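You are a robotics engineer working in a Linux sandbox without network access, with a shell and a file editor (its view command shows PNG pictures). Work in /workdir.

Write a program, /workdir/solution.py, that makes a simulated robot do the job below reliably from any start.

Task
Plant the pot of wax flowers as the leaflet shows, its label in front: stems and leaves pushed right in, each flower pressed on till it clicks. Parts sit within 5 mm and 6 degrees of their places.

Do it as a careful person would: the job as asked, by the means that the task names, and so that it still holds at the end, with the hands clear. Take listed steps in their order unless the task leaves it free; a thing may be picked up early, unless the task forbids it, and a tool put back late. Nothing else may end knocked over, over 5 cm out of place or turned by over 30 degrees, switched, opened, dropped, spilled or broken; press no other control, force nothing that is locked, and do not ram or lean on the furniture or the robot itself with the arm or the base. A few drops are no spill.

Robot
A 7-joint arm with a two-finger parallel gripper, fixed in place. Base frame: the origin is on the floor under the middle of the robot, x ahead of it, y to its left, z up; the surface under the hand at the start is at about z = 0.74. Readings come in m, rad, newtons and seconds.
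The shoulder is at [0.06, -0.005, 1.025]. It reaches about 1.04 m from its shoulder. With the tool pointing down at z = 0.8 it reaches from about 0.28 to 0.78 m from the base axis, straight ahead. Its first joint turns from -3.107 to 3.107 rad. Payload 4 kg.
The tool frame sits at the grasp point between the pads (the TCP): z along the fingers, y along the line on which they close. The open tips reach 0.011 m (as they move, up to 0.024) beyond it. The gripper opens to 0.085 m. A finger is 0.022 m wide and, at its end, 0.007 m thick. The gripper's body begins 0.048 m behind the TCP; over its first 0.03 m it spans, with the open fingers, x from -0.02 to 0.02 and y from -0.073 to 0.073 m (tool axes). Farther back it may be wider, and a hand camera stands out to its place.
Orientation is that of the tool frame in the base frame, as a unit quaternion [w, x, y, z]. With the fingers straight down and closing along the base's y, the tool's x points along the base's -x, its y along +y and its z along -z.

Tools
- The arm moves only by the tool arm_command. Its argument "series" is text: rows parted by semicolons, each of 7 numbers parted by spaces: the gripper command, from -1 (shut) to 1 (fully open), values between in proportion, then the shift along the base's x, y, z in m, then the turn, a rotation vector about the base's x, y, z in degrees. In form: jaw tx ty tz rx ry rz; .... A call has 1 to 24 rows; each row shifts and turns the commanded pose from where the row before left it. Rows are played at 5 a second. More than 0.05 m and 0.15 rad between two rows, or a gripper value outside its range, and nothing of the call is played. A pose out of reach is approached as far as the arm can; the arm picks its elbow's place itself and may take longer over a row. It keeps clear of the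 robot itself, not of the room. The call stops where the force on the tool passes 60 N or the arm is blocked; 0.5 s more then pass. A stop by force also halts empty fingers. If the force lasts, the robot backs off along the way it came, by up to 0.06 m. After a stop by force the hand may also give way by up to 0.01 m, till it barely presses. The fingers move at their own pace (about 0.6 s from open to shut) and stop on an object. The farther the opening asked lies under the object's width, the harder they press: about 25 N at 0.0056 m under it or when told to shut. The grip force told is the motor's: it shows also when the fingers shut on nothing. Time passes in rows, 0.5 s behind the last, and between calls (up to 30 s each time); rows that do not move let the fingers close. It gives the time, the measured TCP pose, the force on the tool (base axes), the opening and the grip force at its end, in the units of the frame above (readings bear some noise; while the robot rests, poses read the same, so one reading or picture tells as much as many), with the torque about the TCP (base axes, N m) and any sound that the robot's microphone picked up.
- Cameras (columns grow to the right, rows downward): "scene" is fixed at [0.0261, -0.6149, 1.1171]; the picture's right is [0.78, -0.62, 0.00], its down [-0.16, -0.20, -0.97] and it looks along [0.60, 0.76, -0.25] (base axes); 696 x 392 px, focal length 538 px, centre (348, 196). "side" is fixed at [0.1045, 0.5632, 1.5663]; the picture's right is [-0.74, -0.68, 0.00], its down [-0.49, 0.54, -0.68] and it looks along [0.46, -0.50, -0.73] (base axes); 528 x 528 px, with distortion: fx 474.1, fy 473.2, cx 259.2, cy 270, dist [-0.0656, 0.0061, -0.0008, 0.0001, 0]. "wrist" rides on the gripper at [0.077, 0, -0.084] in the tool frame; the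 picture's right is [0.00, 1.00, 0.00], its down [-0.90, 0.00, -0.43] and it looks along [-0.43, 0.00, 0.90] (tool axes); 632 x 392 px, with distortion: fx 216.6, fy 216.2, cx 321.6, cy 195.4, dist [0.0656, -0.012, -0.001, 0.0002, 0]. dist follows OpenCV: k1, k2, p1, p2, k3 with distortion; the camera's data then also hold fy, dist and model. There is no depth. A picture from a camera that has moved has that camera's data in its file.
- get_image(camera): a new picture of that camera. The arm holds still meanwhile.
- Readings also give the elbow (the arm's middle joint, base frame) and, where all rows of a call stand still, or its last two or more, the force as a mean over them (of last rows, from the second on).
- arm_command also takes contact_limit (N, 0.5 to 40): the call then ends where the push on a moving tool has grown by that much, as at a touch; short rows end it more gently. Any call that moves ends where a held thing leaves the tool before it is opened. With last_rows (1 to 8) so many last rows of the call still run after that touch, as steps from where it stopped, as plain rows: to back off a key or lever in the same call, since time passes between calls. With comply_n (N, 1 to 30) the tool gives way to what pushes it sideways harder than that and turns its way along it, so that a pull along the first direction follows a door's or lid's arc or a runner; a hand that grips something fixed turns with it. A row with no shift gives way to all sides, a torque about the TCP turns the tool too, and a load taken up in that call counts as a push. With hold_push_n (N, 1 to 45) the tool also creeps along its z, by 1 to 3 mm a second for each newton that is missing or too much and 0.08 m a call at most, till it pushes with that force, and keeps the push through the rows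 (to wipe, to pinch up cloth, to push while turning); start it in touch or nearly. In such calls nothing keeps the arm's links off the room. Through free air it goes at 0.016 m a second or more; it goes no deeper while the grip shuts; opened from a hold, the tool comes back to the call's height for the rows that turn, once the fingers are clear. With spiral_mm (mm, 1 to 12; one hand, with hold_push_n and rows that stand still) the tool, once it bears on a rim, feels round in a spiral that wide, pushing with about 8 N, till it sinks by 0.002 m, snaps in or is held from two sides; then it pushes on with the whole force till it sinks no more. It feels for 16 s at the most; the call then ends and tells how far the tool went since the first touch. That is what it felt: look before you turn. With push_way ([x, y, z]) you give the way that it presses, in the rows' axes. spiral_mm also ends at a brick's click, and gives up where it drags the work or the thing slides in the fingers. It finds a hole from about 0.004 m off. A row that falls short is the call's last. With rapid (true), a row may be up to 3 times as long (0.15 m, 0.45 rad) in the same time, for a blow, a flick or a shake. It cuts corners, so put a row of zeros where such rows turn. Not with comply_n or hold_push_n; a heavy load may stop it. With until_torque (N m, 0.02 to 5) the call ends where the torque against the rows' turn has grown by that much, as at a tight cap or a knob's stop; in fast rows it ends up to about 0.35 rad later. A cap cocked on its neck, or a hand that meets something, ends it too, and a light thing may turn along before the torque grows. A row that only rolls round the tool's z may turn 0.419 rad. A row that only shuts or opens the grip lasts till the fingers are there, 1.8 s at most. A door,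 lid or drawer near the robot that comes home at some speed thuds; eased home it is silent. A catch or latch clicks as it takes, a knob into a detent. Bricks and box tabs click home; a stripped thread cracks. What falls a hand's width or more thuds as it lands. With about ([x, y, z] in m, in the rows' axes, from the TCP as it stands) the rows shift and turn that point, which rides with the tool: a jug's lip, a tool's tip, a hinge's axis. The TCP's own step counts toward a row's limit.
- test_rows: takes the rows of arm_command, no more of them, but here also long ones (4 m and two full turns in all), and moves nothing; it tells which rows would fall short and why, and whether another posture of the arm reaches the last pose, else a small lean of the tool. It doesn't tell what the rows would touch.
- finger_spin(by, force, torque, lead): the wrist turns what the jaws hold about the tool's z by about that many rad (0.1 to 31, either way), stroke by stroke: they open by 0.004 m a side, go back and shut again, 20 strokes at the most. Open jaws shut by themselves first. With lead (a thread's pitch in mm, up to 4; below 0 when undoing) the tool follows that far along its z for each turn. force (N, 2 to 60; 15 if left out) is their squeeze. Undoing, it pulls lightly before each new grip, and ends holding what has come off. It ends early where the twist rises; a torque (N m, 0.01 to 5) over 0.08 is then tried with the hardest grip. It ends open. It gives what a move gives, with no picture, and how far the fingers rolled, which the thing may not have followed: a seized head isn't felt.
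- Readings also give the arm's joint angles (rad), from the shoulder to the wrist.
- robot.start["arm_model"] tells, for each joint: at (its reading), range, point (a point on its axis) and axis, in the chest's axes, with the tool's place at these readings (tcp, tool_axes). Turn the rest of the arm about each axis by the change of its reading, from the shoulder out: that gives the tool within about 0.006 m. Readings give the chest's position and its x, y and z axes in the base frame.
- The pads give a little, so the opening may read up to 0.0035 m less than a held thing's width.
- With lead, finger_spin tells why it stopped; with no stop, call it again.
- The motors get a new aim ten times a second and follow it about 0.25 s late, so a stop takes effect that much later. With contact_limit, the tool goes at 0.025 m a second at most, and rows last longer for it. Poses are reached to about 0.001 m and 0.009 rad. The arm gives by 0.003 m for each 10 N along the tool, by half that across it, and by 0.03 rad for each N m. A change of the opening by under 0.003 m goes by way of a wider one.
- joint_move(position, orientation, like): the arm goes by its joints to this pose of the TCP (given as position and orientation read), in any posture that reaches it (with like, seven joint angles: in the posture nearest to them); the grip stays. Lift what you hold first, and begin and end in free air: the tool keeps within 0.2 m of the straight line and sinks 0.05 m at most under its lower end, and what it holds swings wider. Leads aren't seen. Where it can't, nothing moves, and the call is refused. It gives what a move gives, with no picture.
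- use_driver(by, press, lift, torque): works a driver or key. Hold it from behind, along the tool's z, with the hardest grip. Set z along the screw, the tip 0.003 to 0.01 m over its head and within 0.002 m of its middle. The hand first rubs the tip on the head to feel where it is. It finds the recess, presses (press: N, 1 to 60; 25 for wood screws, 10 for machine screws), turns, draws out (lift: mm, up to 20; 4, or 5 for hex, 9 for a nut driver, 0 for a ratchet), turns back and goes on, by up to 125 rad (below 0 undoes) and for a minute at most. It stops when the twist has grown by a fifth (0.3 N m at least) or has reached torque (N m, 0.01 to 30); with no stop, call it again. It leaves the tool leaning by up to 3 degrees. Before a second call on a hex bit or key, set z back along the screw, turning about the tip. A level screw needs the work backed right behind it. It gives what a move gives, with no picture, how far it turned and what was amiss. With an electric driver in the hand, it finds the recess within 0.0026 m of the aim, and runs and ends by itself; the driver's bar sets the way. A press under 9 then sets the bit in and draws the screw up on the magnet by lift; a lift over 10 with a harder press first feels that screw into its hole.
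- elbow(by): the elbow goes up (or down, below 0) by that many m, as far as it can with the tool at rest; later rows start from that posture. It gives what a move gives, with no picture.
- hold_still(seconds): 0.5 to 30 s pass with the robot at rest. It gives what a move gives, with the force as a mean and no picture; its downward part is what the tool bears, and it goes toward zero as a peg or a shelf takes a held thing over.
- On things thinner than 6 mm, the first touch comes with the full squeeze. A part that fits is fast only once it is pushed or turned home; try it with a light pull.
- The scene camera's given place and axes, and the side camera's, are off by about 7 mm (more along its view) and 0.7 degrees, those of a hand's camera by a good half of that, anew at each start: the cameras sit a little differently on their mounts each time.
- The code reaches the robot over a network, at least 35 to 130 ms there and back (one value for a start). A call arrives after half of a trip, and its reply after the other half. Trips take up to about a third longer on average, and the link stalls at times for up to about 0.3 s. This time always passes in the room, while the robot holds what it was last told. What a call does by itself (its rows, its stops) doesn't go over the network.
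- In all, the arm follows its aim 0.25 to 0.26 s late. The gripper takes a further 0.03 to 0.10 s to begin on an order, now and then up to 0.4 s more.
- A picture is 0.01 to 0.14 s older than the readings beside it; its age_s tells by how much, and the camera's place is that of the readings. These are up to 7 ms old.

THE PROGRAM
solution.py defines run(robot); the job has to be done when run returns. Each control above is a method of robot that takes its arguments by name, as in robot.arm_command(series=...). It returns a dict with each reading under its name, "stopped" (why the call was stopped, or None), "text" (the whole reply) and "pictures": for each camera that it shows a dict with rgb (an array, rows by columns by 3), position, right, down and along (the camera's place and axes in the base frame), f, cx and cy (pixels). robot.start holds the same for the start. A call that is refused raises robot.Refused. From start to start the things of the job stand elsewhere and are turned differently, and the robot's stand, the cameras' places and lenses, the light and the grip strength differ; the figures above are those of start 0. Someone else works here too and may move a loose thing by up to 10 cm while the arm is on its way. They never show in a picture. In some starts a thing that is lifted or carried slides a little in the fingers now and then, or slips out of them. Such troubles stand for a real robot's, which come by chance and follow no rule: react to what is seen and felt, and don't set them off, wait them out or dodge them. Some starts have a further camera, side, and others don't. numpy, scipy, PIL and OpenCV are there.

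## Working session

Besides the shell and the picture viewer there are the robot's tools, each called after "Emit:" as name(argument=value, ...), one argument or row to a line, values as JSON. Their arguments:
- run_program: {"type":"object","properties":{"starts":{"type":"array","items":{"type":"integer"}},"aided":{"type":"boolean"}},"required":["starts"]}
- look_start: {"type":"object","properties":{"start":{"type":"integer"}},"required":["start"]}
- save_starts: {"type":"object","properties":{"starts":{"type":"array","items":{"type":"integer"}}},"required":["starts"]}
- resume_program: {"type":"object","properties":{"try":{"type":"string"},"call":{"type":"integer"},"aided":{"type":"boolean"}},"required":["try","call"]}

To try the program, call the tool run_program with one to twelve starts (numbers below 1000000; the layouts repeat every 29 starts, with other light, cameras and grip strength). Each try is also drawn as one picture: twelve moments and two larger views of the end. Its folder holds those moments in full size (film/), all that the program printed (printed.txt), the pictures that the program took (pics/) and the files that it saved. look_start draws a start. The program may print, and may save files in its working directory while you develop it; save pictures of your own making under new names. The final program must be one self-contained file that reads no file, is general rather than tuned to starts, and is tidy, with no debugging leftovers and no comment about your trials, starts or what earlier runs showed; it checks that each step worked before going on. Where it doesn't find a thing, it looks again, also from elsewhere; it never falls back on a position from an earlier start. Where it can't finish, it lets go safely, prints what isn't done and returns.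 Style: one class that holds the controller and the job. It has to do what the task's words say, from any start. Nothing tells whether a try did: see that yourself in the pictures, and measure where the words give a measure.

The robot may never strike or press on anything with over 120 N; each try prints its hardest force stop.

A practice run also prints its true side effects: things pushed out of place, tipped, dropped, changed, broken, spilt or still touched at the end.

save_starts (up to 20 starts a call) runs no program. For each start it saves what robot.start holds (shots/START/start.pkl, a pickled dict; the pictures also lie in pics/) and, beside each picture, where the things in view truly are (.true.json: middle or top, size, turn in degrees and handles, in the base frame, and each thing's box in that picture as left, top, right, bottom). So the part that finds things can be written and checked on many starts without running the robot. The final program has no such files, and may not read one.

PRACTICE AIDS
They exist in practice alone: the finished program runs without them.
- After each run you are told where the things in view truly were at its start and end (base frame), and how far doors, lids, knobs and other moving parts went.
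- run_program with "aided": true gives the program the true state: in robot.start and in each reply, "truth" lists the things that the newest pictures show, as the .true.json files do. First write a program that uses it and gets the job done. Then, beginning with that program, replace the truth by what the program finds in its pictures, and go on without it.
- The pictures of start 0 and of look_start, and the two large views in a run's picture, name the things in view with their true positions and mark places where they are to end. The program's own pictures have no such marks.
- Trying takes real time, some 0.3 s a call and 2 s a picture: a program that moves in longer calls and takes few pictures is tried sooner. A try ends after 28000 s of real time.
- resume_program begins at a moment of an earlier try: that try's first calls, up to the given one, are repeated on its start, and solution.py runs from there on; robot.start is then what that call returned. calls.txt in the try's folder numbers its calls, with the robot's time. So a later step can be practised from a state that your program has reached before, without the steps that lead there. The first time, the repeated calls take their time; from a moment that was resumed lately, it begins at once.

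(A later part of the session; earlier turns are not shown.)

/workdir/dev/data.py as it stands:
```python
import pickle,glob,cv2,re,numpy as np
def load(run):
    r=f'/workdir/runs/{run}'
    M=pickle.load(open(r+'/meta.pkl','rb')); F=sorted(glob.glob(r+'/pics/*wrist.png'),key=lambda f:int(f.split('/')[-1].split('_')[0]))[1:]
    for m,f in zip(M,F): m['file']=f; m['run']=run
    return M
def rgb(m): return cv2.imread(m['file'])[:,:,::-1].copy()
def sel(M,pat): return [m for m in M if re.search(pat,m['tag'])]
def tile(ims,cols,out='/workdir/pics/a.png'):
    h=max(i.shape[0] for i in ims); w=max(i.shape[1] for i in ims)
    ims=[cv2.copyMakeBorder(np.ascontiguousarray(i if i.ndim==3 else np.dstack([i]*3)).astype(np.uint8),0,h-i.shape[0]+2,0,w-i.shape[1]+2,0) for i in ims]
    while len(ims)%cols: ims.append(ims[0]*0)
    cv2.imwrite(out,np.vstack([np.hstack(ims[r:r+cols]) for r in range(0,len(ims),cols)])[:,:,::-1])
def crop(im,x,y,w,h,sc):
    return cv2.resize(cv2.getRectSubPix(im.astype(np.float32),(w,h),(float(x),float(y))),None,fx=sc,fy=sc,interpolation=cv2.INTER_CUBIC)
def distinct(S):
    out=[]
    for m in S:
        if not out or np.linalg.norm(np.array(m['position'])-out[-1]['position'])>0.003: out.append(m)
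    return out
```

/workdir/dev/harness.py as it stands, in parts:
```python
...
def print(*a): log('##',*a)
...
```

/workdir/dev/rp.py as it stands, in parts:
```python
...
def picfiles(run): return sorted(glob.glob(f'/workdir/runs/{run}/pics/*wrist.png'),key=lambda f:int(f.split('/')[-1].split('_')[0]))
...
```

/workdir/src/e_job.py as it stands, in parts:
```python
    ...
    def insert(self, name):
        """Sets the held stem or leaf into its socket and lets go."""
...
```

Emit:
run_program(
  starts=[3101,3102,3103,3104,3105,3106,3107,3108,3109,3110,3111,3112],
)

```text
start 3101: the program ran to its end; ended at 1112 s after 728 calls; force stops 0; side effects: none; picture: runs/059_start3101/film.png
truly, at the start (base frame, m): clay flower pot middle [0.612, 0.036, 0.777], turned -94.0 degrees; short stem middle [0.659, 0.278, 0.789], turned -85.0 degrees; short stem middle [0.663, 0.228, 0.789], turned -85.0 degrees; medium stem middle [0.713, 0.307, 0.806], turned -85.0 degrees; medium stem middle [0.717, 0.257, 0.806], turned -85.0 degrees; long stem middle [0.711, 0.358, 0.824], turned -85.0 degrees; leaf pick middle [0.49, 0.169, 0.745], turned 113.0 degrees; leaf pick middle [0.484, 0.3, 0.745], turned -44.0 degrees; pink peony head middle [0.485, -0.159, 0.755], turned -88.0 degrees; blue blossom head middle [0.401, -0.022, 0.752], turned 176.0 degrees; orange succulent head middle [0.684, -0.161, 0.755], turned -83.0 degrees; white daisy head middle [0.609, -0.08, 0.75], turned 85.0 degrees; red rose head middle [0.564, -0.313, 0.759], turned -175.0 degrees; stem holder middle [0.687, 0.28, 0.756], turned -85.0 degrees
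truly, at the end (base frame, m): clay flower pot middle [0.613, 0.036, 0.777], turned -90.0 degrees; short stem middle [0.59, 0.013, 0.824], turned -56.0 degrees; short stem middle [0.59, 0.059, 0.824], turned -45.0 degrees; medium stem middle [0.639, 0.01, 0.841], turned -86.0 degrees; medium stem middle [0.639, 0.062, 0.841], turned -79.0 degrees; long stem middle [0.613, 0.037, 0.86], turned -96.0 degrees; leaf pick middle [0.613, -0.019, 0.838], turned 90.0 degrees; leaf pick middle [0.613, 0.091, 0.838], turned 91.0 degrees; pink peony head middle [0.58, 0.07, 0.875], turned -48.0 degrees; blue blossom head middle [0.58, 0.005, 0.872], turned 148.0 degrees; orange succulent head middle [0.653, 0.076, 0.908], turned -89.0 degrees; white daisy head middle [0.651, -0.003, 0.903], turned 56.0 degrees; red rose head middle [0.613, 0.036, 0.951], turned -154.0 degrees; flower pot leaflet middle [0.869, 0.06, 0.873], turned -90.0 degrees; stem holder middle [0.687, 0.28, 0.756], turned -85.0 degrees
Setback: the leaf is not in the hand.
Setback: the leaf is not where it was.
The pot is planted.

start 3102: the program ran to its end; ended at 1030 s after 670 calls; force stops 0; side effects: none; picture: runs/059_start3102/film.png
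truly, at the start (base frame, m): clay flower pot middle [0.68, 0.104, 0.777], turned -179.0 degrees; short stem middle [0.503, 0.289, 0.789], turned -86.0 degrees; short stem middle [0.506, 0.239, 0.789], turned -86.0 degrees; medium stem middle [0.557, 0.317, 0.806], turned -86.0 degrees; medium stem middle [0.56, 0.267, 0.806], turned -86.0 degrees; long stem middle [0.556, 0.368, 0.824], turned -86.0 degrees; leaf pick middle [0.43, 0.309, 0.745], turned 159.0 degrees; leaf pick middle [0.697, 0.504, 0.745], turned -126.0 degrees; pink peony head middle [0.527, 0.001, 0.755], turned -104.0 degrees; blue blossom head middle [0.5, 0.132, 0.752], turned -19.0 degrees; orange succulent head middle [0.615, -0.238, 0.755], turned -109.0 degrees; white daisy head middle [0.404, -0.037, 0.75], turned 113.0 degrees; red rose head middle [0.803, -0.149, 0.759], turned -97.0 degrees; stem holder middle [0.531, 0.291, 0.756], turned -86.0 degrees
truly, at the end (base frame, m): clay flower pot middle [0.691, 0.107, 0.777], turned -80.0 degrees; short stem middle [0.672, 0.081, 0.824], turned -167.0 degrees; short stem middle [0.665, 0.126, 0.824], turned -70.0 degrees; medium stem middle [0.721, 0.086, 0.841], turned -128.0 degrees; medium stem middle [0.712, 0.137, 0.841], turned -128.0 degrees; long stem middle [0.689, 0.107, 0.86], turned -86.0 degrees; leaf pick middle [0.682, 0.162, 0.838], turned -80.0 degrees; leaf pick middle [0.7, 0.053, 0.838], turned -82.0 degrees; pink peony head middle [0.653, 0.135, 0.875], turned -56.0 degrees; blue blossom head middle [0.665, 0.069, 0.871], turned -37.0 degrees; orange succulent head middle [0.724, 0.153, 0.908], turned -98.0 degrees; white daisy head middle [0.736, 0.075, 0.903], turned -168.0 degrees; red rose head middle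 [0.688, 0.108, 0.951], turned -58.0 degrees; flower pot leaflet middle [0.866, 0.149, 0.873], turned -94.0 degrees; stem holder middle [0.531, 0.291, 0.756], turned -86.0 degrees
The pot is planted.

start 3103: the program ran to its end; ended at 1160 s after 789 calls; force stops 0; side effects: none; picture: runs/059_start3103/film.png
truly, at the start (base frame, m): clay flower pot middle [0.576, 0.153, 0.777], turned -96.0 degrees; short stem middle [0.621, 0.352, 0.789], turned -95.0 degrees; short stem middle [0.617, 0.303, 0.789], turned -95.0 degrees; medium stem middle [0.679, 0.372, 0.806], turned -95.0 degrees; medium stem middle [0.675, 0.322, 0.806], turned -95.0 degrees; long stem middle [0.686, 0.422, 0.824], turned -95.0 degrees; leaf pick middle [0.654, -0.102, 0.745], turned 61.0 degrees; leaf pick middle [0.505, 0.278, 0.745], turned -61.0 degrees; pink peony head middle [0.689, -0.192, 0.755], turned -148.0 degrees; blue blossom head middle [0.462, -0.034, 0.752], turned -27.0 degrees; orange succulent head middle [0.608, -0.008, 0.755], turned -24.0 degrees; white daisy head middle [0.584, -0.197, 0.75], turned 113.0 degrees; red rose head middle [0.452, 0.059, 0.759], turned -106.0 degrees
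truly, at the end (base frame, m): clay flower pot middle [0.581, 0.154, 0.777], turned -78.0 degrees; short stem middle [0.563, 0.127, 0.824], turned -85.0 degrees; short stem middle [0.554, 0.172, 0.824], turned -45.0 degrees; medium stem middle [0.612, 0.134, 0.841], turned -45.0 degrees; medium stem middle [0.601, 0.185, 0.841], turned -70.0 degrees; long stem middle [0.581, 0.154, 0.86], turned -75.0 degrees; leaf pick middle [0.592, 0.1, 0.838], turned -79.0 degrees; leaf pick middle [0.57, 0.208, 0.838], turned 100.0 degrees; pink peony head middle [0.542, 0.181, 0.875], turned -91.0 degrees; blue blossom head middle [0.556, 0.115, 0.871], turned -50.0 degrees; orange succulent head middle [0.612, 0.202, 0.908], turned -25.0 degrees; white daisy head middle [0.627, 0.124, 0.903], turned 172.0 degrees; red rose head middle [0.58, 0.154, 0.951], turned -147.0 degrees; flower pot leaflet middle [0.869, 0.11, 0.873], turned -90.0 degrees; stem holder middle [0.649, 0.35, 0.756], turned -95.0 degrees
Setback: the red head was not seen from close by.
The pot is planted.

start 3104: the program ran to its end; ended at 974 s after 632 calls; force stops 0; side effects: none; picture: runs/059_start3104/film.png
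truly, at the start (base frame, m): clay flower pot middle [0.496, 0.157, 0.777], turned -93.0 degrees; short stem middle [0.582, 0.345, 0.789], turned -90.0 degrees; short stem middle [0.582, 0.295, 0.789], turned -90.0 degrees; medium stem middle [0.638, 0.37, 0.806], turned -90.0 degrees; medium stem middle [0.638, 0.32, 0.806], turned -90.0 degrees; long stem middle [0.64, 0.421, 0.824], turned -90.0 degrees; leaf pick middle [0.46, 0.378, 0.745], turned -85.0 degrees; leaf pick middle [0.73, 0.244, 0.745], turned 143.0 degrees; pink peony head middle [0.706, 0.134, 0.755], turned 127.0 degrees; blue blossom head middle [0.399, -0.046, 0.752], turned -127.0 degrees; orange succulent head middle [0.692, -0.088, 0.755], turned -62.0 degrees; white daisy head middle [0.481, 0.005, 0.75], turned 12.0 degrees; red rose head middle [0.638, -0.179, 0.759], turned -68.0 degrees
truly, at the end (base frame, m): clay flower pot middle [0.502, 0.158, 0.777], turned -73.0 degrees; short stem middle [0.487, 0.129, 0.824], turned -152.0 degrees; short stem middle [0.474, 0.172, 0.824], turned -52.0 degrees; medium stem middle [0.535, 0.14, 0.841], turned -62.0 degrees; medium stem middle [0.519, 0.19, 0.841], turned -83.0 degrees; long stem middle [0.502, 0.157, 0.86], turned -69.0 degrees; leaf pick middle [0.486, 0.21, 0.838], turned -74.0 degrees; leaf pick middle [0.519, 0.105, 0.838], turned -72.0 degrees; pink peony head middle [0.461, 0.179, 0.875], turned 146.0 degrees; blue blossom head middle [0.48, 0.117, 0.871], turned -149.0 degrees; orange succulent head middle [0.528, 0.208, 0.908], turned -60.0 degrees; white daisy head middle [0.551, 0.132, 0.903], turned 24.0 degrees; red rose head middle [0.502, 0.157, 0.951], turned -38.0 degrees; stem holder middle [0.61, 0.345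, 0.756], turned -90.0 degrees
The pot is planted.

start 3105: the program ran to its end; ended at 1141 s after 728 calls; force stops 0; side effects: none; picture: runs/059_start3105/film.png
truly, at the start (base frame, m): clay flower pot middle [0.671, 0.154, 0.777], turned 6.0 degrees; short stem middle [0.513, 0.374, 0.789], turned -82.0 degrees; short stem middle [0.52, 0.324, 0.789], turned -82.0 degrees; medium stem middle [0.565, 0.407, 0.806], turned -82.0 degrees; medium stem middle [0.572, 0.357, 0.806], turned -82.0 degrees; long stem middle [0.559, 0.457, 0.824], turned -82.0 degrees; leaf pick middle [0.696, 0.353, 0.745], turned 68.0 degrees; leaf pick middle [0.494, 0.012, 0.745], turned -146.0 degrees; pink peony head middle [0.595, -0.004, 0.755], turned 98.0 degrees; blue blossom head middle [0.702, -0.272, 0.752], turned 38.0 degrees; orange succulent head middle [0.591, -0.178, 0.755], turned 28.0 degrees; white daisy head middle [0.682, 0.032, 0.75], turned 106.0 degrees; red rose head middle [0.597, -0.083, 0.759], turned 139.0 degrees; flower pot leaflet middle [0.869, 0.11, 0.873], turned -90.0 degrees; stem holder middle [0.541, 0.378, 0.756], turned -82.0 degrees
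truly, at the end (base frame, m): clay flower pot middle [0.678, 0.156, 0.777], turned -80.0 degrees; short stem middle [0.66, 0.13, 0.824], turned -173.0 degrees; short stem middle [0.651, 0.174, 0.824], turned -65.0 degrees; medium stem middle [0.708, 0.135, 0.841], turned -114.0 degrees; medium stem middle [0.699, 0.187, 0.841], turned -116.0 degrees; long stem middle [0.678, 0.155, 0.86], turned -102.0 degrees; leaf pick middle [0.688, 0.102, 0.838], turned 100.0 degrees; leaf pick middle [0.668, 0.21, 0.838], turned 100.0 degrees; pink peony head middle [0.639, 0.182, 0.875], turned 135.0 degrees; blue blossom head middle [0.652, 0.119, 0.872], turned 111.0 degrees; orange succulent head middle [0.71, 0.203, 0.908], turned 30.0 degrees; white daisy head middle [0.723, 0.125, 0.903], turned -45.0 degrees; red rose head middle [0.677, 0.155, 0.951], turned 120.0 degrees; flower pot leaflet middle [0.869, 0.11, 0.873], turned -90.0 degrees; stem holder middle [0.541, 0.378, 0.756], turned -82.0 degrees
The pot is planted.

start 3106: the program ran to its end; ended at 1084 s after 696 calls; force stops 0; side effects: none; picture: runs/059_start3106/film.png
truly, at the start (base frame, m): clay flower pot middle [0.622, 0.03, 0.777], turned -100.0 degrees; short stem middle [0.582, 0.345, 0.789], turned -90.0 degrees; short stem middle [0.582, 0.295, 0.789], turned -90.0 degrees; medium stem middle [0.638, 0.37, 0.806], turned -90.0 degrees; medium stem middle [0.638, 0.32, 0.806], turned -90.0 degrees; long stem middle [0.64, 0.421, 0.824], turned -90.0 degrees; leaf pick middle [0.706, 0.248, 0.745], turned 150.0 degrees; leaf pick middle [0.478, 0.326, 0.745], turned 155.0 degrees; pink peony head middle [0.622, -0.151, 0.755], turned -119.0 degrees; blue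 blossom head middle [0.751, -0.169, 0.752], turned -106.0 degrees; orange succulent head middle [0.338, -0.142, 0.755], turned 102.0 degrees; white daisy head middle [0.709, 0.193, 0.75], turned -44.0 degrees; red rose head middle [0.661, -0.258, 0.759], turned -166.0 degrees; stem holder middle [0.61, 0.345, 0.756], turned -90.0 degrees
truly, at the end (base frame, m): clay flower pot middle [0.627, 0.029, 0.777], turned -90.0 degrees; short stem middle [0.604, 0.007, 0.824], turned 168.0 degrees; short stem middle [0.604, 0.052, 0.824], turned -73.0 degrees; medium stem middle [0.653, 0.003, 0.841], turned -102.0 degrees; medium stem middle [0.653, 0.056, 0.841], turned -123.0 degrees; long stem middle [0.626, 0.029, 0.86], turned -109.0 degrees; leaf pick middle [0.627, 0.085, 0.838], turned 90.0 degrees; leaf pick middle [0.626, -0.026, 0.838], turned 91.0 degrees; pink peony head middle [0.594, 0.063, 0.875], turned -102.0 degrees; blue blossom head middle [0.594, -0.004, 0.871], turned -75.0 degrees; orange succulent head middle [0.667, 0.07, 0.908], turned 72.0 degrees; white daisy head middle [0.666, -0.009, 0.903], turned -34.0 degrees; red rose head middle [0.627, 0.029, 0.951], turned -124.0 degrees; flower pot leaflet middle [0.869, 0.11, 0.873], turned -90.0 degrees
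The pot is planted.

start 3107: the program ran to its end; ended at 1107 s after 707 calls; force stops 0; side effects: none; picture: runs/059_start3107/film.png
truly, at the start (base frame, m): clay flower pot middle [0.6, -0.09, 0.777], turned -90.0 degrees; short stem middle [0.531, 0.177, 0.789], turned -75.0 degrees; short stem middle [0.544, 0.129, 0.789], turned -75.0 degrees; medium stem middle [0.578, 0.216, 0.806], turned -75.0 degrees; medium stem middle [0.591, 0.168, 0.806], turned -75.0 degrees; long stem middle [0.567, 0.265, 0.824], turned -75.0 degrees; leaf pick middle [0.481, -0.1, 0.745], turned 15.0 degrees; leaf pick middle [0.726, 0.172, 0.745], turned -77.0 degrees; pink peony head middle [0.545, -0.521, 0.755], turned 89.0 degrees; blue blossom head middle [0.7, -0.041, 0.752], turned -6.0 degrees; orange succulent head middle [0.572, -0.408, 0.755], turned -15.0 degrees; white daisy head middle [0.588, -0.267, 0.75], turned 61.0 degrees; red rose head middle [0.686, -0.291, 0.759], turned 22.0 degrees; stem holder middle [0.558, 0.184, 0.756], turned -75.0 degrees
truly, at the end (base frame, m): clay flower pot middle [0.601, -0.09, 0.777], turned -95.0 degrees; short stem middle [0.576, -0.111, 0.824], turned -175.0 degrees; short stem middle [0.58, -0.065, 0.824], turned -79.0 degrees; medium stem middle [0.624, -0.118, 0.841], turned -62.0 degrees; medium stem middle [0.629, -0.066, 0.841], turned -61.0 degrees; long stem middle [0.602, -0.09, 0.86], turned -86.0 degrees; leaf pick middle [0.596, -0.145, 0.838], turned -97.0 degrees; leaf pick middle [0.606, -0.035, 0.838], turned 85.0 degrees; pink peony head middle [0.571, -0.054, 0.875], turned -170.0 degrees; blue blossom head middle [0.566, -0.119, 0.872], turned 25.0 degrees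; orange succulent head middle [0.644, -0.054, 0.908], turned -23.0 degrees; white daisy head middle [0.636, -0.133, 0.903], turned 106.0 degrees; red rose head middle [0.603, -0.089, 0.951], turned 71.0 degrees; flower pot leaflet middle [0.867, -0.145, 0.873], turned -90.0 degrees; stem holder middle [0.558, 0.185, 0.756], turned -75.0 degrees
The pot is planted.

start 3108: the program ran to its end; ended at 903 s after 615 calls; force stops 0; side effects: none; picture: runs/059_start3108/film.png
truly, at the start (base frame, m): clay flower pot middle [0.624, 0.128, 0.777], turned -68.0 degrees; short stem middle [0.523, 0.395, 0.789], turned -98.0 degrees; short stem middle [0.517, 0.345, 0.789], turned -98.0 degrees; medium stem middle [0.582, 0.412, 0.806], turned -98.0 degrees; medium stem middle [0.575, 0.362, 0.806], turned -98.0 degrees; long stem middle [0.591, 0.462, 0.824], turned -98.0 degrees; leaf pick middle [0.432, 0.21, 0.745], turned -140.0 degrees; leaf pick middle [0.813, 0.368, 0.745], turned -79.0 degrees; pink peony head middle [0.395, -0.15, 0.755], turned -179.0 degrees; blue blossom head middle [0.578, -0.241, 0.752], turned 120.0 degrees; orange succulent head middle [0.623, -0.153, 0.755], turned 94.0 degrees; white daisy head middle [0.56, -0.038, 0.75], turned 24.0 degrees; red rose head middle [0.694, -0.06, 0.759], turned 131.0 degrees
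truly, at the end (base frame, m): clay flower pot middle [0.627, 0.131, 0.777], turned -74.0 degrees; short stem middle [0.611, 0.103, 0.824], turned -177.0 degrees; short stem middle [0.599, 0.146, 0.824], turned -63.0 degrees; medium stem middle [0.659, 0.113, 0.841], turned -98.0 degrees; medium stem middle [0.645, 0.163, 0.841], turned -131.0 degrees; long stem middle [0.626, 0.132, 0.86], turned -89.0 degrees; leaf pick middle [0.612, 0.184, 0.838], turned -72.0 degrees; leaf pick middle [0.642, 0.078, 0.838], turned 105.0 degrees; pink peony head middle [0.586, 0.154, 0.875], turned -102.0 degrees; blue blossom head middle [0.605, 0.091, 0.872], turned 103.0 degrees; orange succulent head middle [0.654, 0.18, 0.908], turned 92.0 degrees; white daisy head middle [0.675, 0.104, 0.903], turned 167.0 degrees; red rose head middle [0.625, 0.133, 0.951], turned 140.0 degrees; flower pot leaflet middle [0.869, 0.11, 0.873], turned -90.0 degrees; stem holder middle [0.551, 0.391, 0.756], turned -98.0 degrees
The pot is planted.

start 3109: the program ran to its end; ended at 1335 s after 817 calls; force stops 0; side effects: none; picture: runs/059_start3109/film.png
truly, at the start (base frame, m): clay flower pot middle [0.59, -0.115, 0.777], turned 90.0 degrees; short stem middle [0.634, 0.122, 0.789], turned -74.0 degrees; short stem middle [0.647, 0.074, 0.789], turned -74.0 degrees; medium stem middle [0.68, 0.162, 0.806], turned -74.0 degrees; medium stem middle [0.694, 0.114, 0.806], turned -74.0 degrees; long stem middle [0.668, 0.211, 0.824], turned -74.0 degrees; leaf pick middle [0.804, 0.19, 0.745], turned 96.0 degrees; leaf pick middle [0.694, -0.044, 0.745], turned -53.0 degrees; pink peony head middle [0.46, -0.198, 0.755], turned 11.0 degrees; blue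 blossom head middle [0.505, -0.328, 0.752], turned -135.0 degrees; orange succulent head middle [0.54, -0.238, 0.755], turned -167.0 degrees; white daisy head middle [0.697, -0.383, 0.75], turned -151.0 degrees; red rose head middle [0.458, -0.092, 0.759], turned -170.0 degrees; stem holder middle [0.66, 0.13, 0.756], turned -74.0 degrees
truly, at the end (base frame, m): clay flower pot middle [0.596, -0.118, 0.777], turned -101.0 degrees; short stem middle [0.569, -0.135, 0.824], turned -163.0 degrees; short stem middle [0.578, -0.091, 0.824], turned -68.0 degrees; medium stem middle [0.616, -0.148, 0.841], turned -73.0 degrees; medium stem middle [0.627, -0.097, 0.841], turned -71.0 degrees; long stem middle [0.596, -0.116, 0.86], turned -96.0 degrees; leaf pick middle [0.585, -0.172, 0.838], turned 77.0 degrees; leaf pick middle [0.607, -0.063, 0.838], turned 77.0 degrees; pink peony head middle [0.569, -0.079, 0.875], turned 47.0 degrees; blue blossom head middle [0.557, -0.143, 0.871], turned -163.0 degrees; orange succulent head middle [0.643, -0.086, 0.908], turned 180.0 degrees; white daisy head middle [0.627, -0.164, 0.903], turned -160.0 degrees; red rose head middle [0.596, -0.115, 0.951], turned 160.0 degrees; flower pot leaflet middle [0.869, -0.09, 0.873], turned -90.0 degrees; stem holder middle [0.658, 0.129, 0.756], turned -74.0 degrees
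The pot is planted.

start 3110: the program ran to its end; ended at 964 s after 615 calls; force stops 0; side effects: none; picture: runs/059_start3110/film.png
truly, at the start (base frame, m): clay flower pot middle [0.571, 0.113, 0.777], turned -115.0 degrees; short stem middle [0.536, 0.324, 0.789], turned -70.0 degrees; short stem middle [0.552, 0.276, 0.789], turned -70.0 degrees; medium stem middle [0.58, 0.366, 0.806], turned -70.0 degrees; medium stem middle [0.597, 0.319, 0.806], turned -70.0 degrees; long stem middle [0.565, 0.414, 0.824], turned -70.0 degrees; leaf pick middle [0.627, 0.541, 0.745], turned -89.0 degrees; leaf pick middle [0.726, 0.35, 0.745], turned 4.0 degrees; pink peony head middle [0.709, 0.006, 0.755], turned 165.0 degrees; blue blossom head middle [0.525, -0.054, 0.752], turned 85.0 degrees; orange succulent head middle [0.534, -0.237, 0.755], turned -48.0 degrees; white daisy head middle [0.705, -0.099, 0.75], turned 125.0 degrees; red rose head middle [0.718, -0.191, 0.759], turned -110.0 degrees; stem holder middle [0.562, 0.333, 0.756], turned -70.0 degrees
truly, at the end (base frame, m): clay flower pot middle [0.578, 0.112, 0.777], turned -81.0 degrees; short stem middle [0.559, 0.086, 0.824], turned -150.0 degrees; short stem middle [0.552, 0.131, 0.824], turned -62.0 degrees; medium stem middle [0.608, 0.09, 0.841], turned -72.0 degrees; medium stem middle [0.599, 0.142, 0.841], turned -69.0 degrees; long stem middle [0.577, 0.111, 0.86], turned -89.0 degrees; leaf pick middle [0.586, 0.057, 0.838], turned -82.0 degrees; leaf pick middle [0.569, 0.166, 0.838], turned 98.0 degrees; pink peony head middle [0.54, 0.139, 0.875], turned 176.0 degrees; blue blossom head middle [0.552, 0.075, 0.872], turned 56.0 degrees; orange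 succulent head middle [0.611, 0.158, 0.908], turned -56.0 degrees; white daisy head middle [0.622, 0.079, 0.903], turned 149.0 degrees; red rose head middle [0.577, 0.111, 0.951], turned -40.0 degrees; flower pot leaflet middle [0.869, 0.11, 0.873], turned -90.0 degrees; stem holder middle [0.562, 0.333, 0.756], turned -70.0 degrees
The pot is planted.

start 3111: the program ran to its end; ended at 1486 s after 926 calls; force stops 0; side effects: none; picture: runs/059_start3111/film.png
truly, at the start (base frame, m): clay flower pot middle [0.601, -0.062, 0.777], turned -171.0 degrees; short stem middle [0.541, 0.157, 0.789], turned -93.0 degrees; short stem middle [0.539, 0.107, 0.789], turned -93.0 degrees; medium stem middle [0.598, 0.179, 0.806], turned -93.0 degrees; medium stem middle [0.596, 0.129, 0.806], turned -93.0 degrees; long stem middle [0.603, 0.23, 0.824], turned -93.0 degrees; leaf pick middle [0.76, 0.162, 0.745], turned 15.0 degrees; leaf pick middle [0.421, -0.118, 0.745], turned 144.0 degrees; pink peony head middle [0.563, -0.56, 0.755], turned 138.0 degrees; blue blossom head middle [0.46, 0.058, 0.752], turned 63.0 degrees; orange succulent head middle [0.519, -0.469, 0.755], turned -87.0 degrees; white daisy head middle [0.59, -0.28, 0.75], turned 132.0 degrees; red rose head middle [0.696, -0.345, 0.759], turned -131.0 degrees; stem holder middle [0.569, 0.156, 0.756], turned -93.0 degrees
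truly, at the end (base frame, m): clay flower pot middle [0.608, -0.062, 0.777], turned -93.0 degrees; short stem middle [0.584, -0.084, 0.824], turned 165.0 degrees; short stem middle [0.586, -0.038, 0.824], turned -83.0 degrees; medium stem middle [0.633, -0.089, 0.841], turned -75.0 degrees; medium stem middle [0.635, -0.037, 0.841], turned -73.0 degrees; long stem middle [0.607, -0.062, 0.86], turned -123.0 degrees; leaf pick middle [0.605, -0.117, 0.838], turned 86.0 degrees; leaf pick middle [0.61, -0.007, 0.838], turned -96.0 degrees; pink peony head middle [0.577, -0.027, 0.875], turned -74.0 degrees; blue blossom head middle [0.575, -0.093, 0.872], turned 53.0 degrees; orange succulent head middle [0.65, -0.024, 0.908], turned -86.0 degrees; white daisy head middle [0.645, -0.103, 0.903], turned -179.0 degrees; red rose head middle [0.608, -0.062, 0.951], turned -94.0 degrees; flower pot leaflet middle [0.853, -0.18, 0.873], turned -90.0 degrees; stem holder middle [0.569, 0.156, 0.756], turned -93.0 degrees
Setback: the red head has slid in the fingers.
Setback: the red head is not in the hand.
Setback: the red head is not in the hand.
Setback: the red head is not in the hand.
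The pot is planted.

start 3112: the program ran to its end; ended at 1078 s after 708 calls; force stops 0; side effects: none; picture: runs/059_start3112/film.png
truly, at the start (base frame, m): clay flower pot middle [0.649, -0.207, 0.777], turned -7.0 degrees; short stem middle [0.547, 0.016, 0.789], turned -73.0 degrees; short stem middle [0.562, -0.032, 0.789], turned -73.0 degrees; medium stem middle [0.593, 0.057, 0.806], turned -73.0 degrees; medium stem middle [0.608, 0.009, 0.806], turned -73.0 degrees; long stem middle [0.58, 0.106, 0.824], turned -73.0 degrees; leaf pick middle [0.732, -0.05, 0.745], turned 13.0 degrees; leaf pick middle [0.547, -0.159, 0.745], turned -4.0 degrees; pink peony head middle [0.773, -0.45, 0.755], turned -80.0 degrees; blue blossom head middle [0.454, -0.283, 0.752], turned -122.0 degrees; orange succulent head middle [0.595, -0.405, 0.755], turned -138.0 degrees; white daisy head middle [0.737, -0.349, 0.75], turned 81.0 degrees; red rose head middle [0.436, -0.458, 0.759], turned -126.0 degrees; stem holder middle [0.574, 0.024, 0.756], turned -73.0 degrees
truly, at the end (base frame, m): clay flower pot middle [0.656, -0.208, 0.777], turned -111.0 degrees; short stem middle [0.627, -0.221, 0.824], turned -151.0 degrees; short stem middle [0.643, -0.178, 0.824], turned -59.0 degrees; medium stem middle [0.671, -0.242, 0.841], turned -125.0 degrees; medium stem middle [0.69, -0.193, 0.841], turned -144.0 degrees; long stem middle [0.656, -0.207, 0.86], turned -81.0 degrees; leaf pick middle [0.636, -0.259, 0.838], turned -113.0 degrees; leaf pick middle [0.676, -0.156, 0.838], turned 67.0 degrees; pink peony head middle [0.638, -0.165, 0.875], turned -168.0 degrees; blue blossom head middle [0.613, -0.227, 0.871], turned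 -128.0 degrees; orange succulent head middle [0.708, -0.185, 0.908], turned -139.0 degrees; white daisy head middle [0.679, -0.258, 0.903], turned -26.0 degrees; red rose head middle [0.657, -0.206, 0.951], turned -106.0 degrees; flower pot leaflet middle [0.919, -0.24, 0.873], turned -90.0 degrees; stem holder middle [0.573, 0.024, 0.756], turned -73.0 degrees
The pot is planted.
```

View /workdir/runs/059_start3111/film.png

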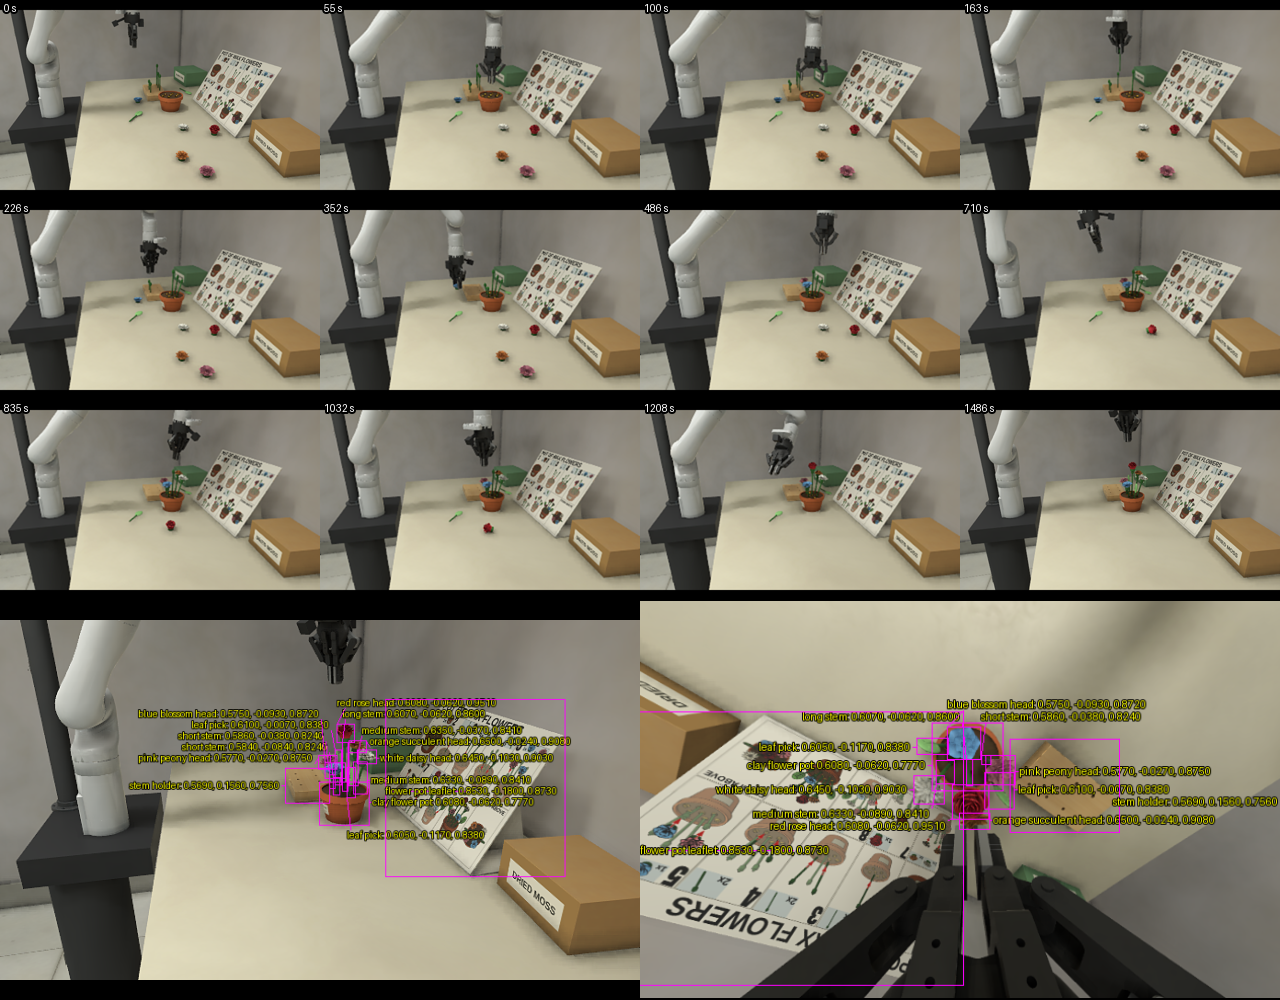

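```bash
cd /workdir; ls runs/059_start3111/pics | wc -l; ls runs/059_start3111/pics | sed -n 270,280p; cat /tmp/t15.py; grep -n get_image runs/059_start3111/calls.txt | awk 'NR>=135 && NR<=215 {printf "%d:%s(%s) ", NR, $1, $2}'
```

```text
548
478_wrist.png
487_wrist.json
487_wrist.png
489_wrist.json
489_wrist.png
491_wrist.json
491_wrist.png
494_wrist.json
494_wrist.png
497_wrist.json
497_wrist.png
import sys,glob,re; sys.path.insert(0,'/workdir/dev')
from rp import *
run,a,b=sys.argv[1],int(sys.argv[2]),int(sys.argv[3]); ims=[]
F=sorted(glob.glob(f'runs/{run}/pics/*_wrist.png'),key=lambda f:int(re.findall(r'/(\d+)_wrist',f)[0]))
for f in F:
    n=int(re.findall(r'/(\d+)_wrist',f)[0])
    if a<=n<=b:
        im=cv2.imread(f)[:,:,::-1].copy(); im=cv2.resize(im[20:340,120:520],None,fx=.9,fy=.9,interpolation=cv2.INTER_AREA); cv2.putText(im,str(n),(5,18),0,.6,(255,255,0),2); ims.append(im)
tile(ims,4,'pics/a.png')
135:443:443(689.4) 136:446:446(693.6) 137:449:449(698.2) 138:451:451(700.5) 139:453:453(702.6) 140:455:455(704.7) 141:457:457(707.7) 142:459:459(710.0) 143:461:461(712.2) 144:463:463(714.5) 145:467:467(723.0) 146:470:470(728.4) 147:472:472(732.2) 148:474:474(737.0) 149:478:478(745.1) 150:483:483(758.9) 151:486:486(764.4) 152:489:489(771.8) 153:491:491(773.0) 154:494:494(775.7) 155:496:496(776.9) 156:508:508(802.8) 157:513:513(810.1) 158:517:517(817.5) 159:522:522(829.1) 160:524:524(835.5) 161:528:528(841.7) 162:531:531(843.8) 163:534:534(846.2) 164:536:536(847.4) 165:538:538(849.2) 166:543:543(858.6) 167:545:545(860.8) 168:547:547(863.3) 169:550:550(867.8) 170:553:553(872.4) 171:555:555(874.6) 172:557:557(876.9) 173:559:559(879.1) 174:561:561(882.1) 175:563:563(884.4) 176:565:565(887.3) 177:567:567(889.5) 178:571:571(898.4) 179:574:574(903.8) 180:576:576(907.7) 181:578:578(912.4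) 182:583:583(923.5) 183:588:588(930.6) 184:592:592(937.3) 185:597:597(946.8) 186:599:599(948.0) 187:604:604(952.3) 188:606:606(954.2) 189:615:615(976.5) 190:617:617(978.7) 191:619:619(981.3) 192:621:621(983.7) 193:624:624(988.2) 194:626:626(991.0) 195:628:628(993.1) 196:630:630(995.3) 197:632:632(998.9) 198:634:634(1001.1) 199:636:636(1003.8) 200:639:639(1008.6) 201:643:643(1017.8) 202:646:646(1023.2) 203:648:648(1027.1) 204:650:650(1031.8) 205:654:654(1048.2) 206:659:659(1055.1) 207:663:663(1062.5) 208:668:668(1078.0) 209:670:670(1079.2) 210:673:673(1081.8) 211:675:675(1083.7) 212:688:688(1116.3) 213:693:693(1123.5) 214:697:697(1130.2) 215:701:701(1139.5) 
```

```bash
cd /workdir; python - <<'E'
import sys,glob,re; sys.path.insert(0,'/workdir/dev')
from rp import *
ims=[]
for f in picfiles('059_start3111'):
    n=int(re.findall(r'/(\d+)_wrist',f)[0])
    if 408<=n<=433 or 534<=n<=544 or 597<=n<=616:
        im=cv2.imread(f)[:,:,::-1].copy(); im=cv2.resize(im[20:340,120:520],None,fx=.65,fy=.65,interpolation=cv2.INTER_AREA); cv2.putText(im,str(n),(5,18),0,.6,(255,255,0),2); ims.append(im)
print(len(ims)); tile(ims,5,'pics/a.png')
E
sed -n '410,432p;533,544p;598,615p' runs/059_start3111/calls.txt | awk '{printf "%s:%s:%s  ",$1,$2,substr($4,1,5)}'
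```

```text
22
410:639.5:joint  411:640.8:joint  412:641.0:get_i  413:643.5:arm_c  414:646.9:joint  415:648.4:joint  416:648.5:get_i  417:654.8:joint  418:654.9:get_i  419:657.0:arm_c  420:661.8:joint  421:661.9:get_i  422:663.2:arm_c  423:663.3:get_i  424:664.4:arm_c  425:665.3:arm_c  426:666.7:arm_c  427:666.8:get_i  428:668.3:arm_c  429:668.4:get_i  430:670.0:arm_c  431:670.1:get_i  432:671.2:arm_c  533:846.1:arm_c  534:846.2:get_i  535:847.3:arm_c  536:847.4:get_i  537:849.0:arm_c  538:849.2:get_i  539:851.8:joint  540:853.1:arm_c  541:855.8:joint  542:858.5:joint  543:858.6:get_i  544:860.6:joint  598:947.9:arm_c  599:948.0:get_i  600:949.1:arm_c  601:949.9:arm_c  602:950.8:arm_c  603:952.2:arm_c  604:952.3:get_i  605:954.1:arm_c  606:954.2:get_i  607:955.9:arm_c  608:957.2:joint  609:960.9:joint  610:965.4:joint  611:967.0:arm_c  612:968.2:arm_c  613:972.3:joint  614:976.4:joint  615:976.5:get_i  
```

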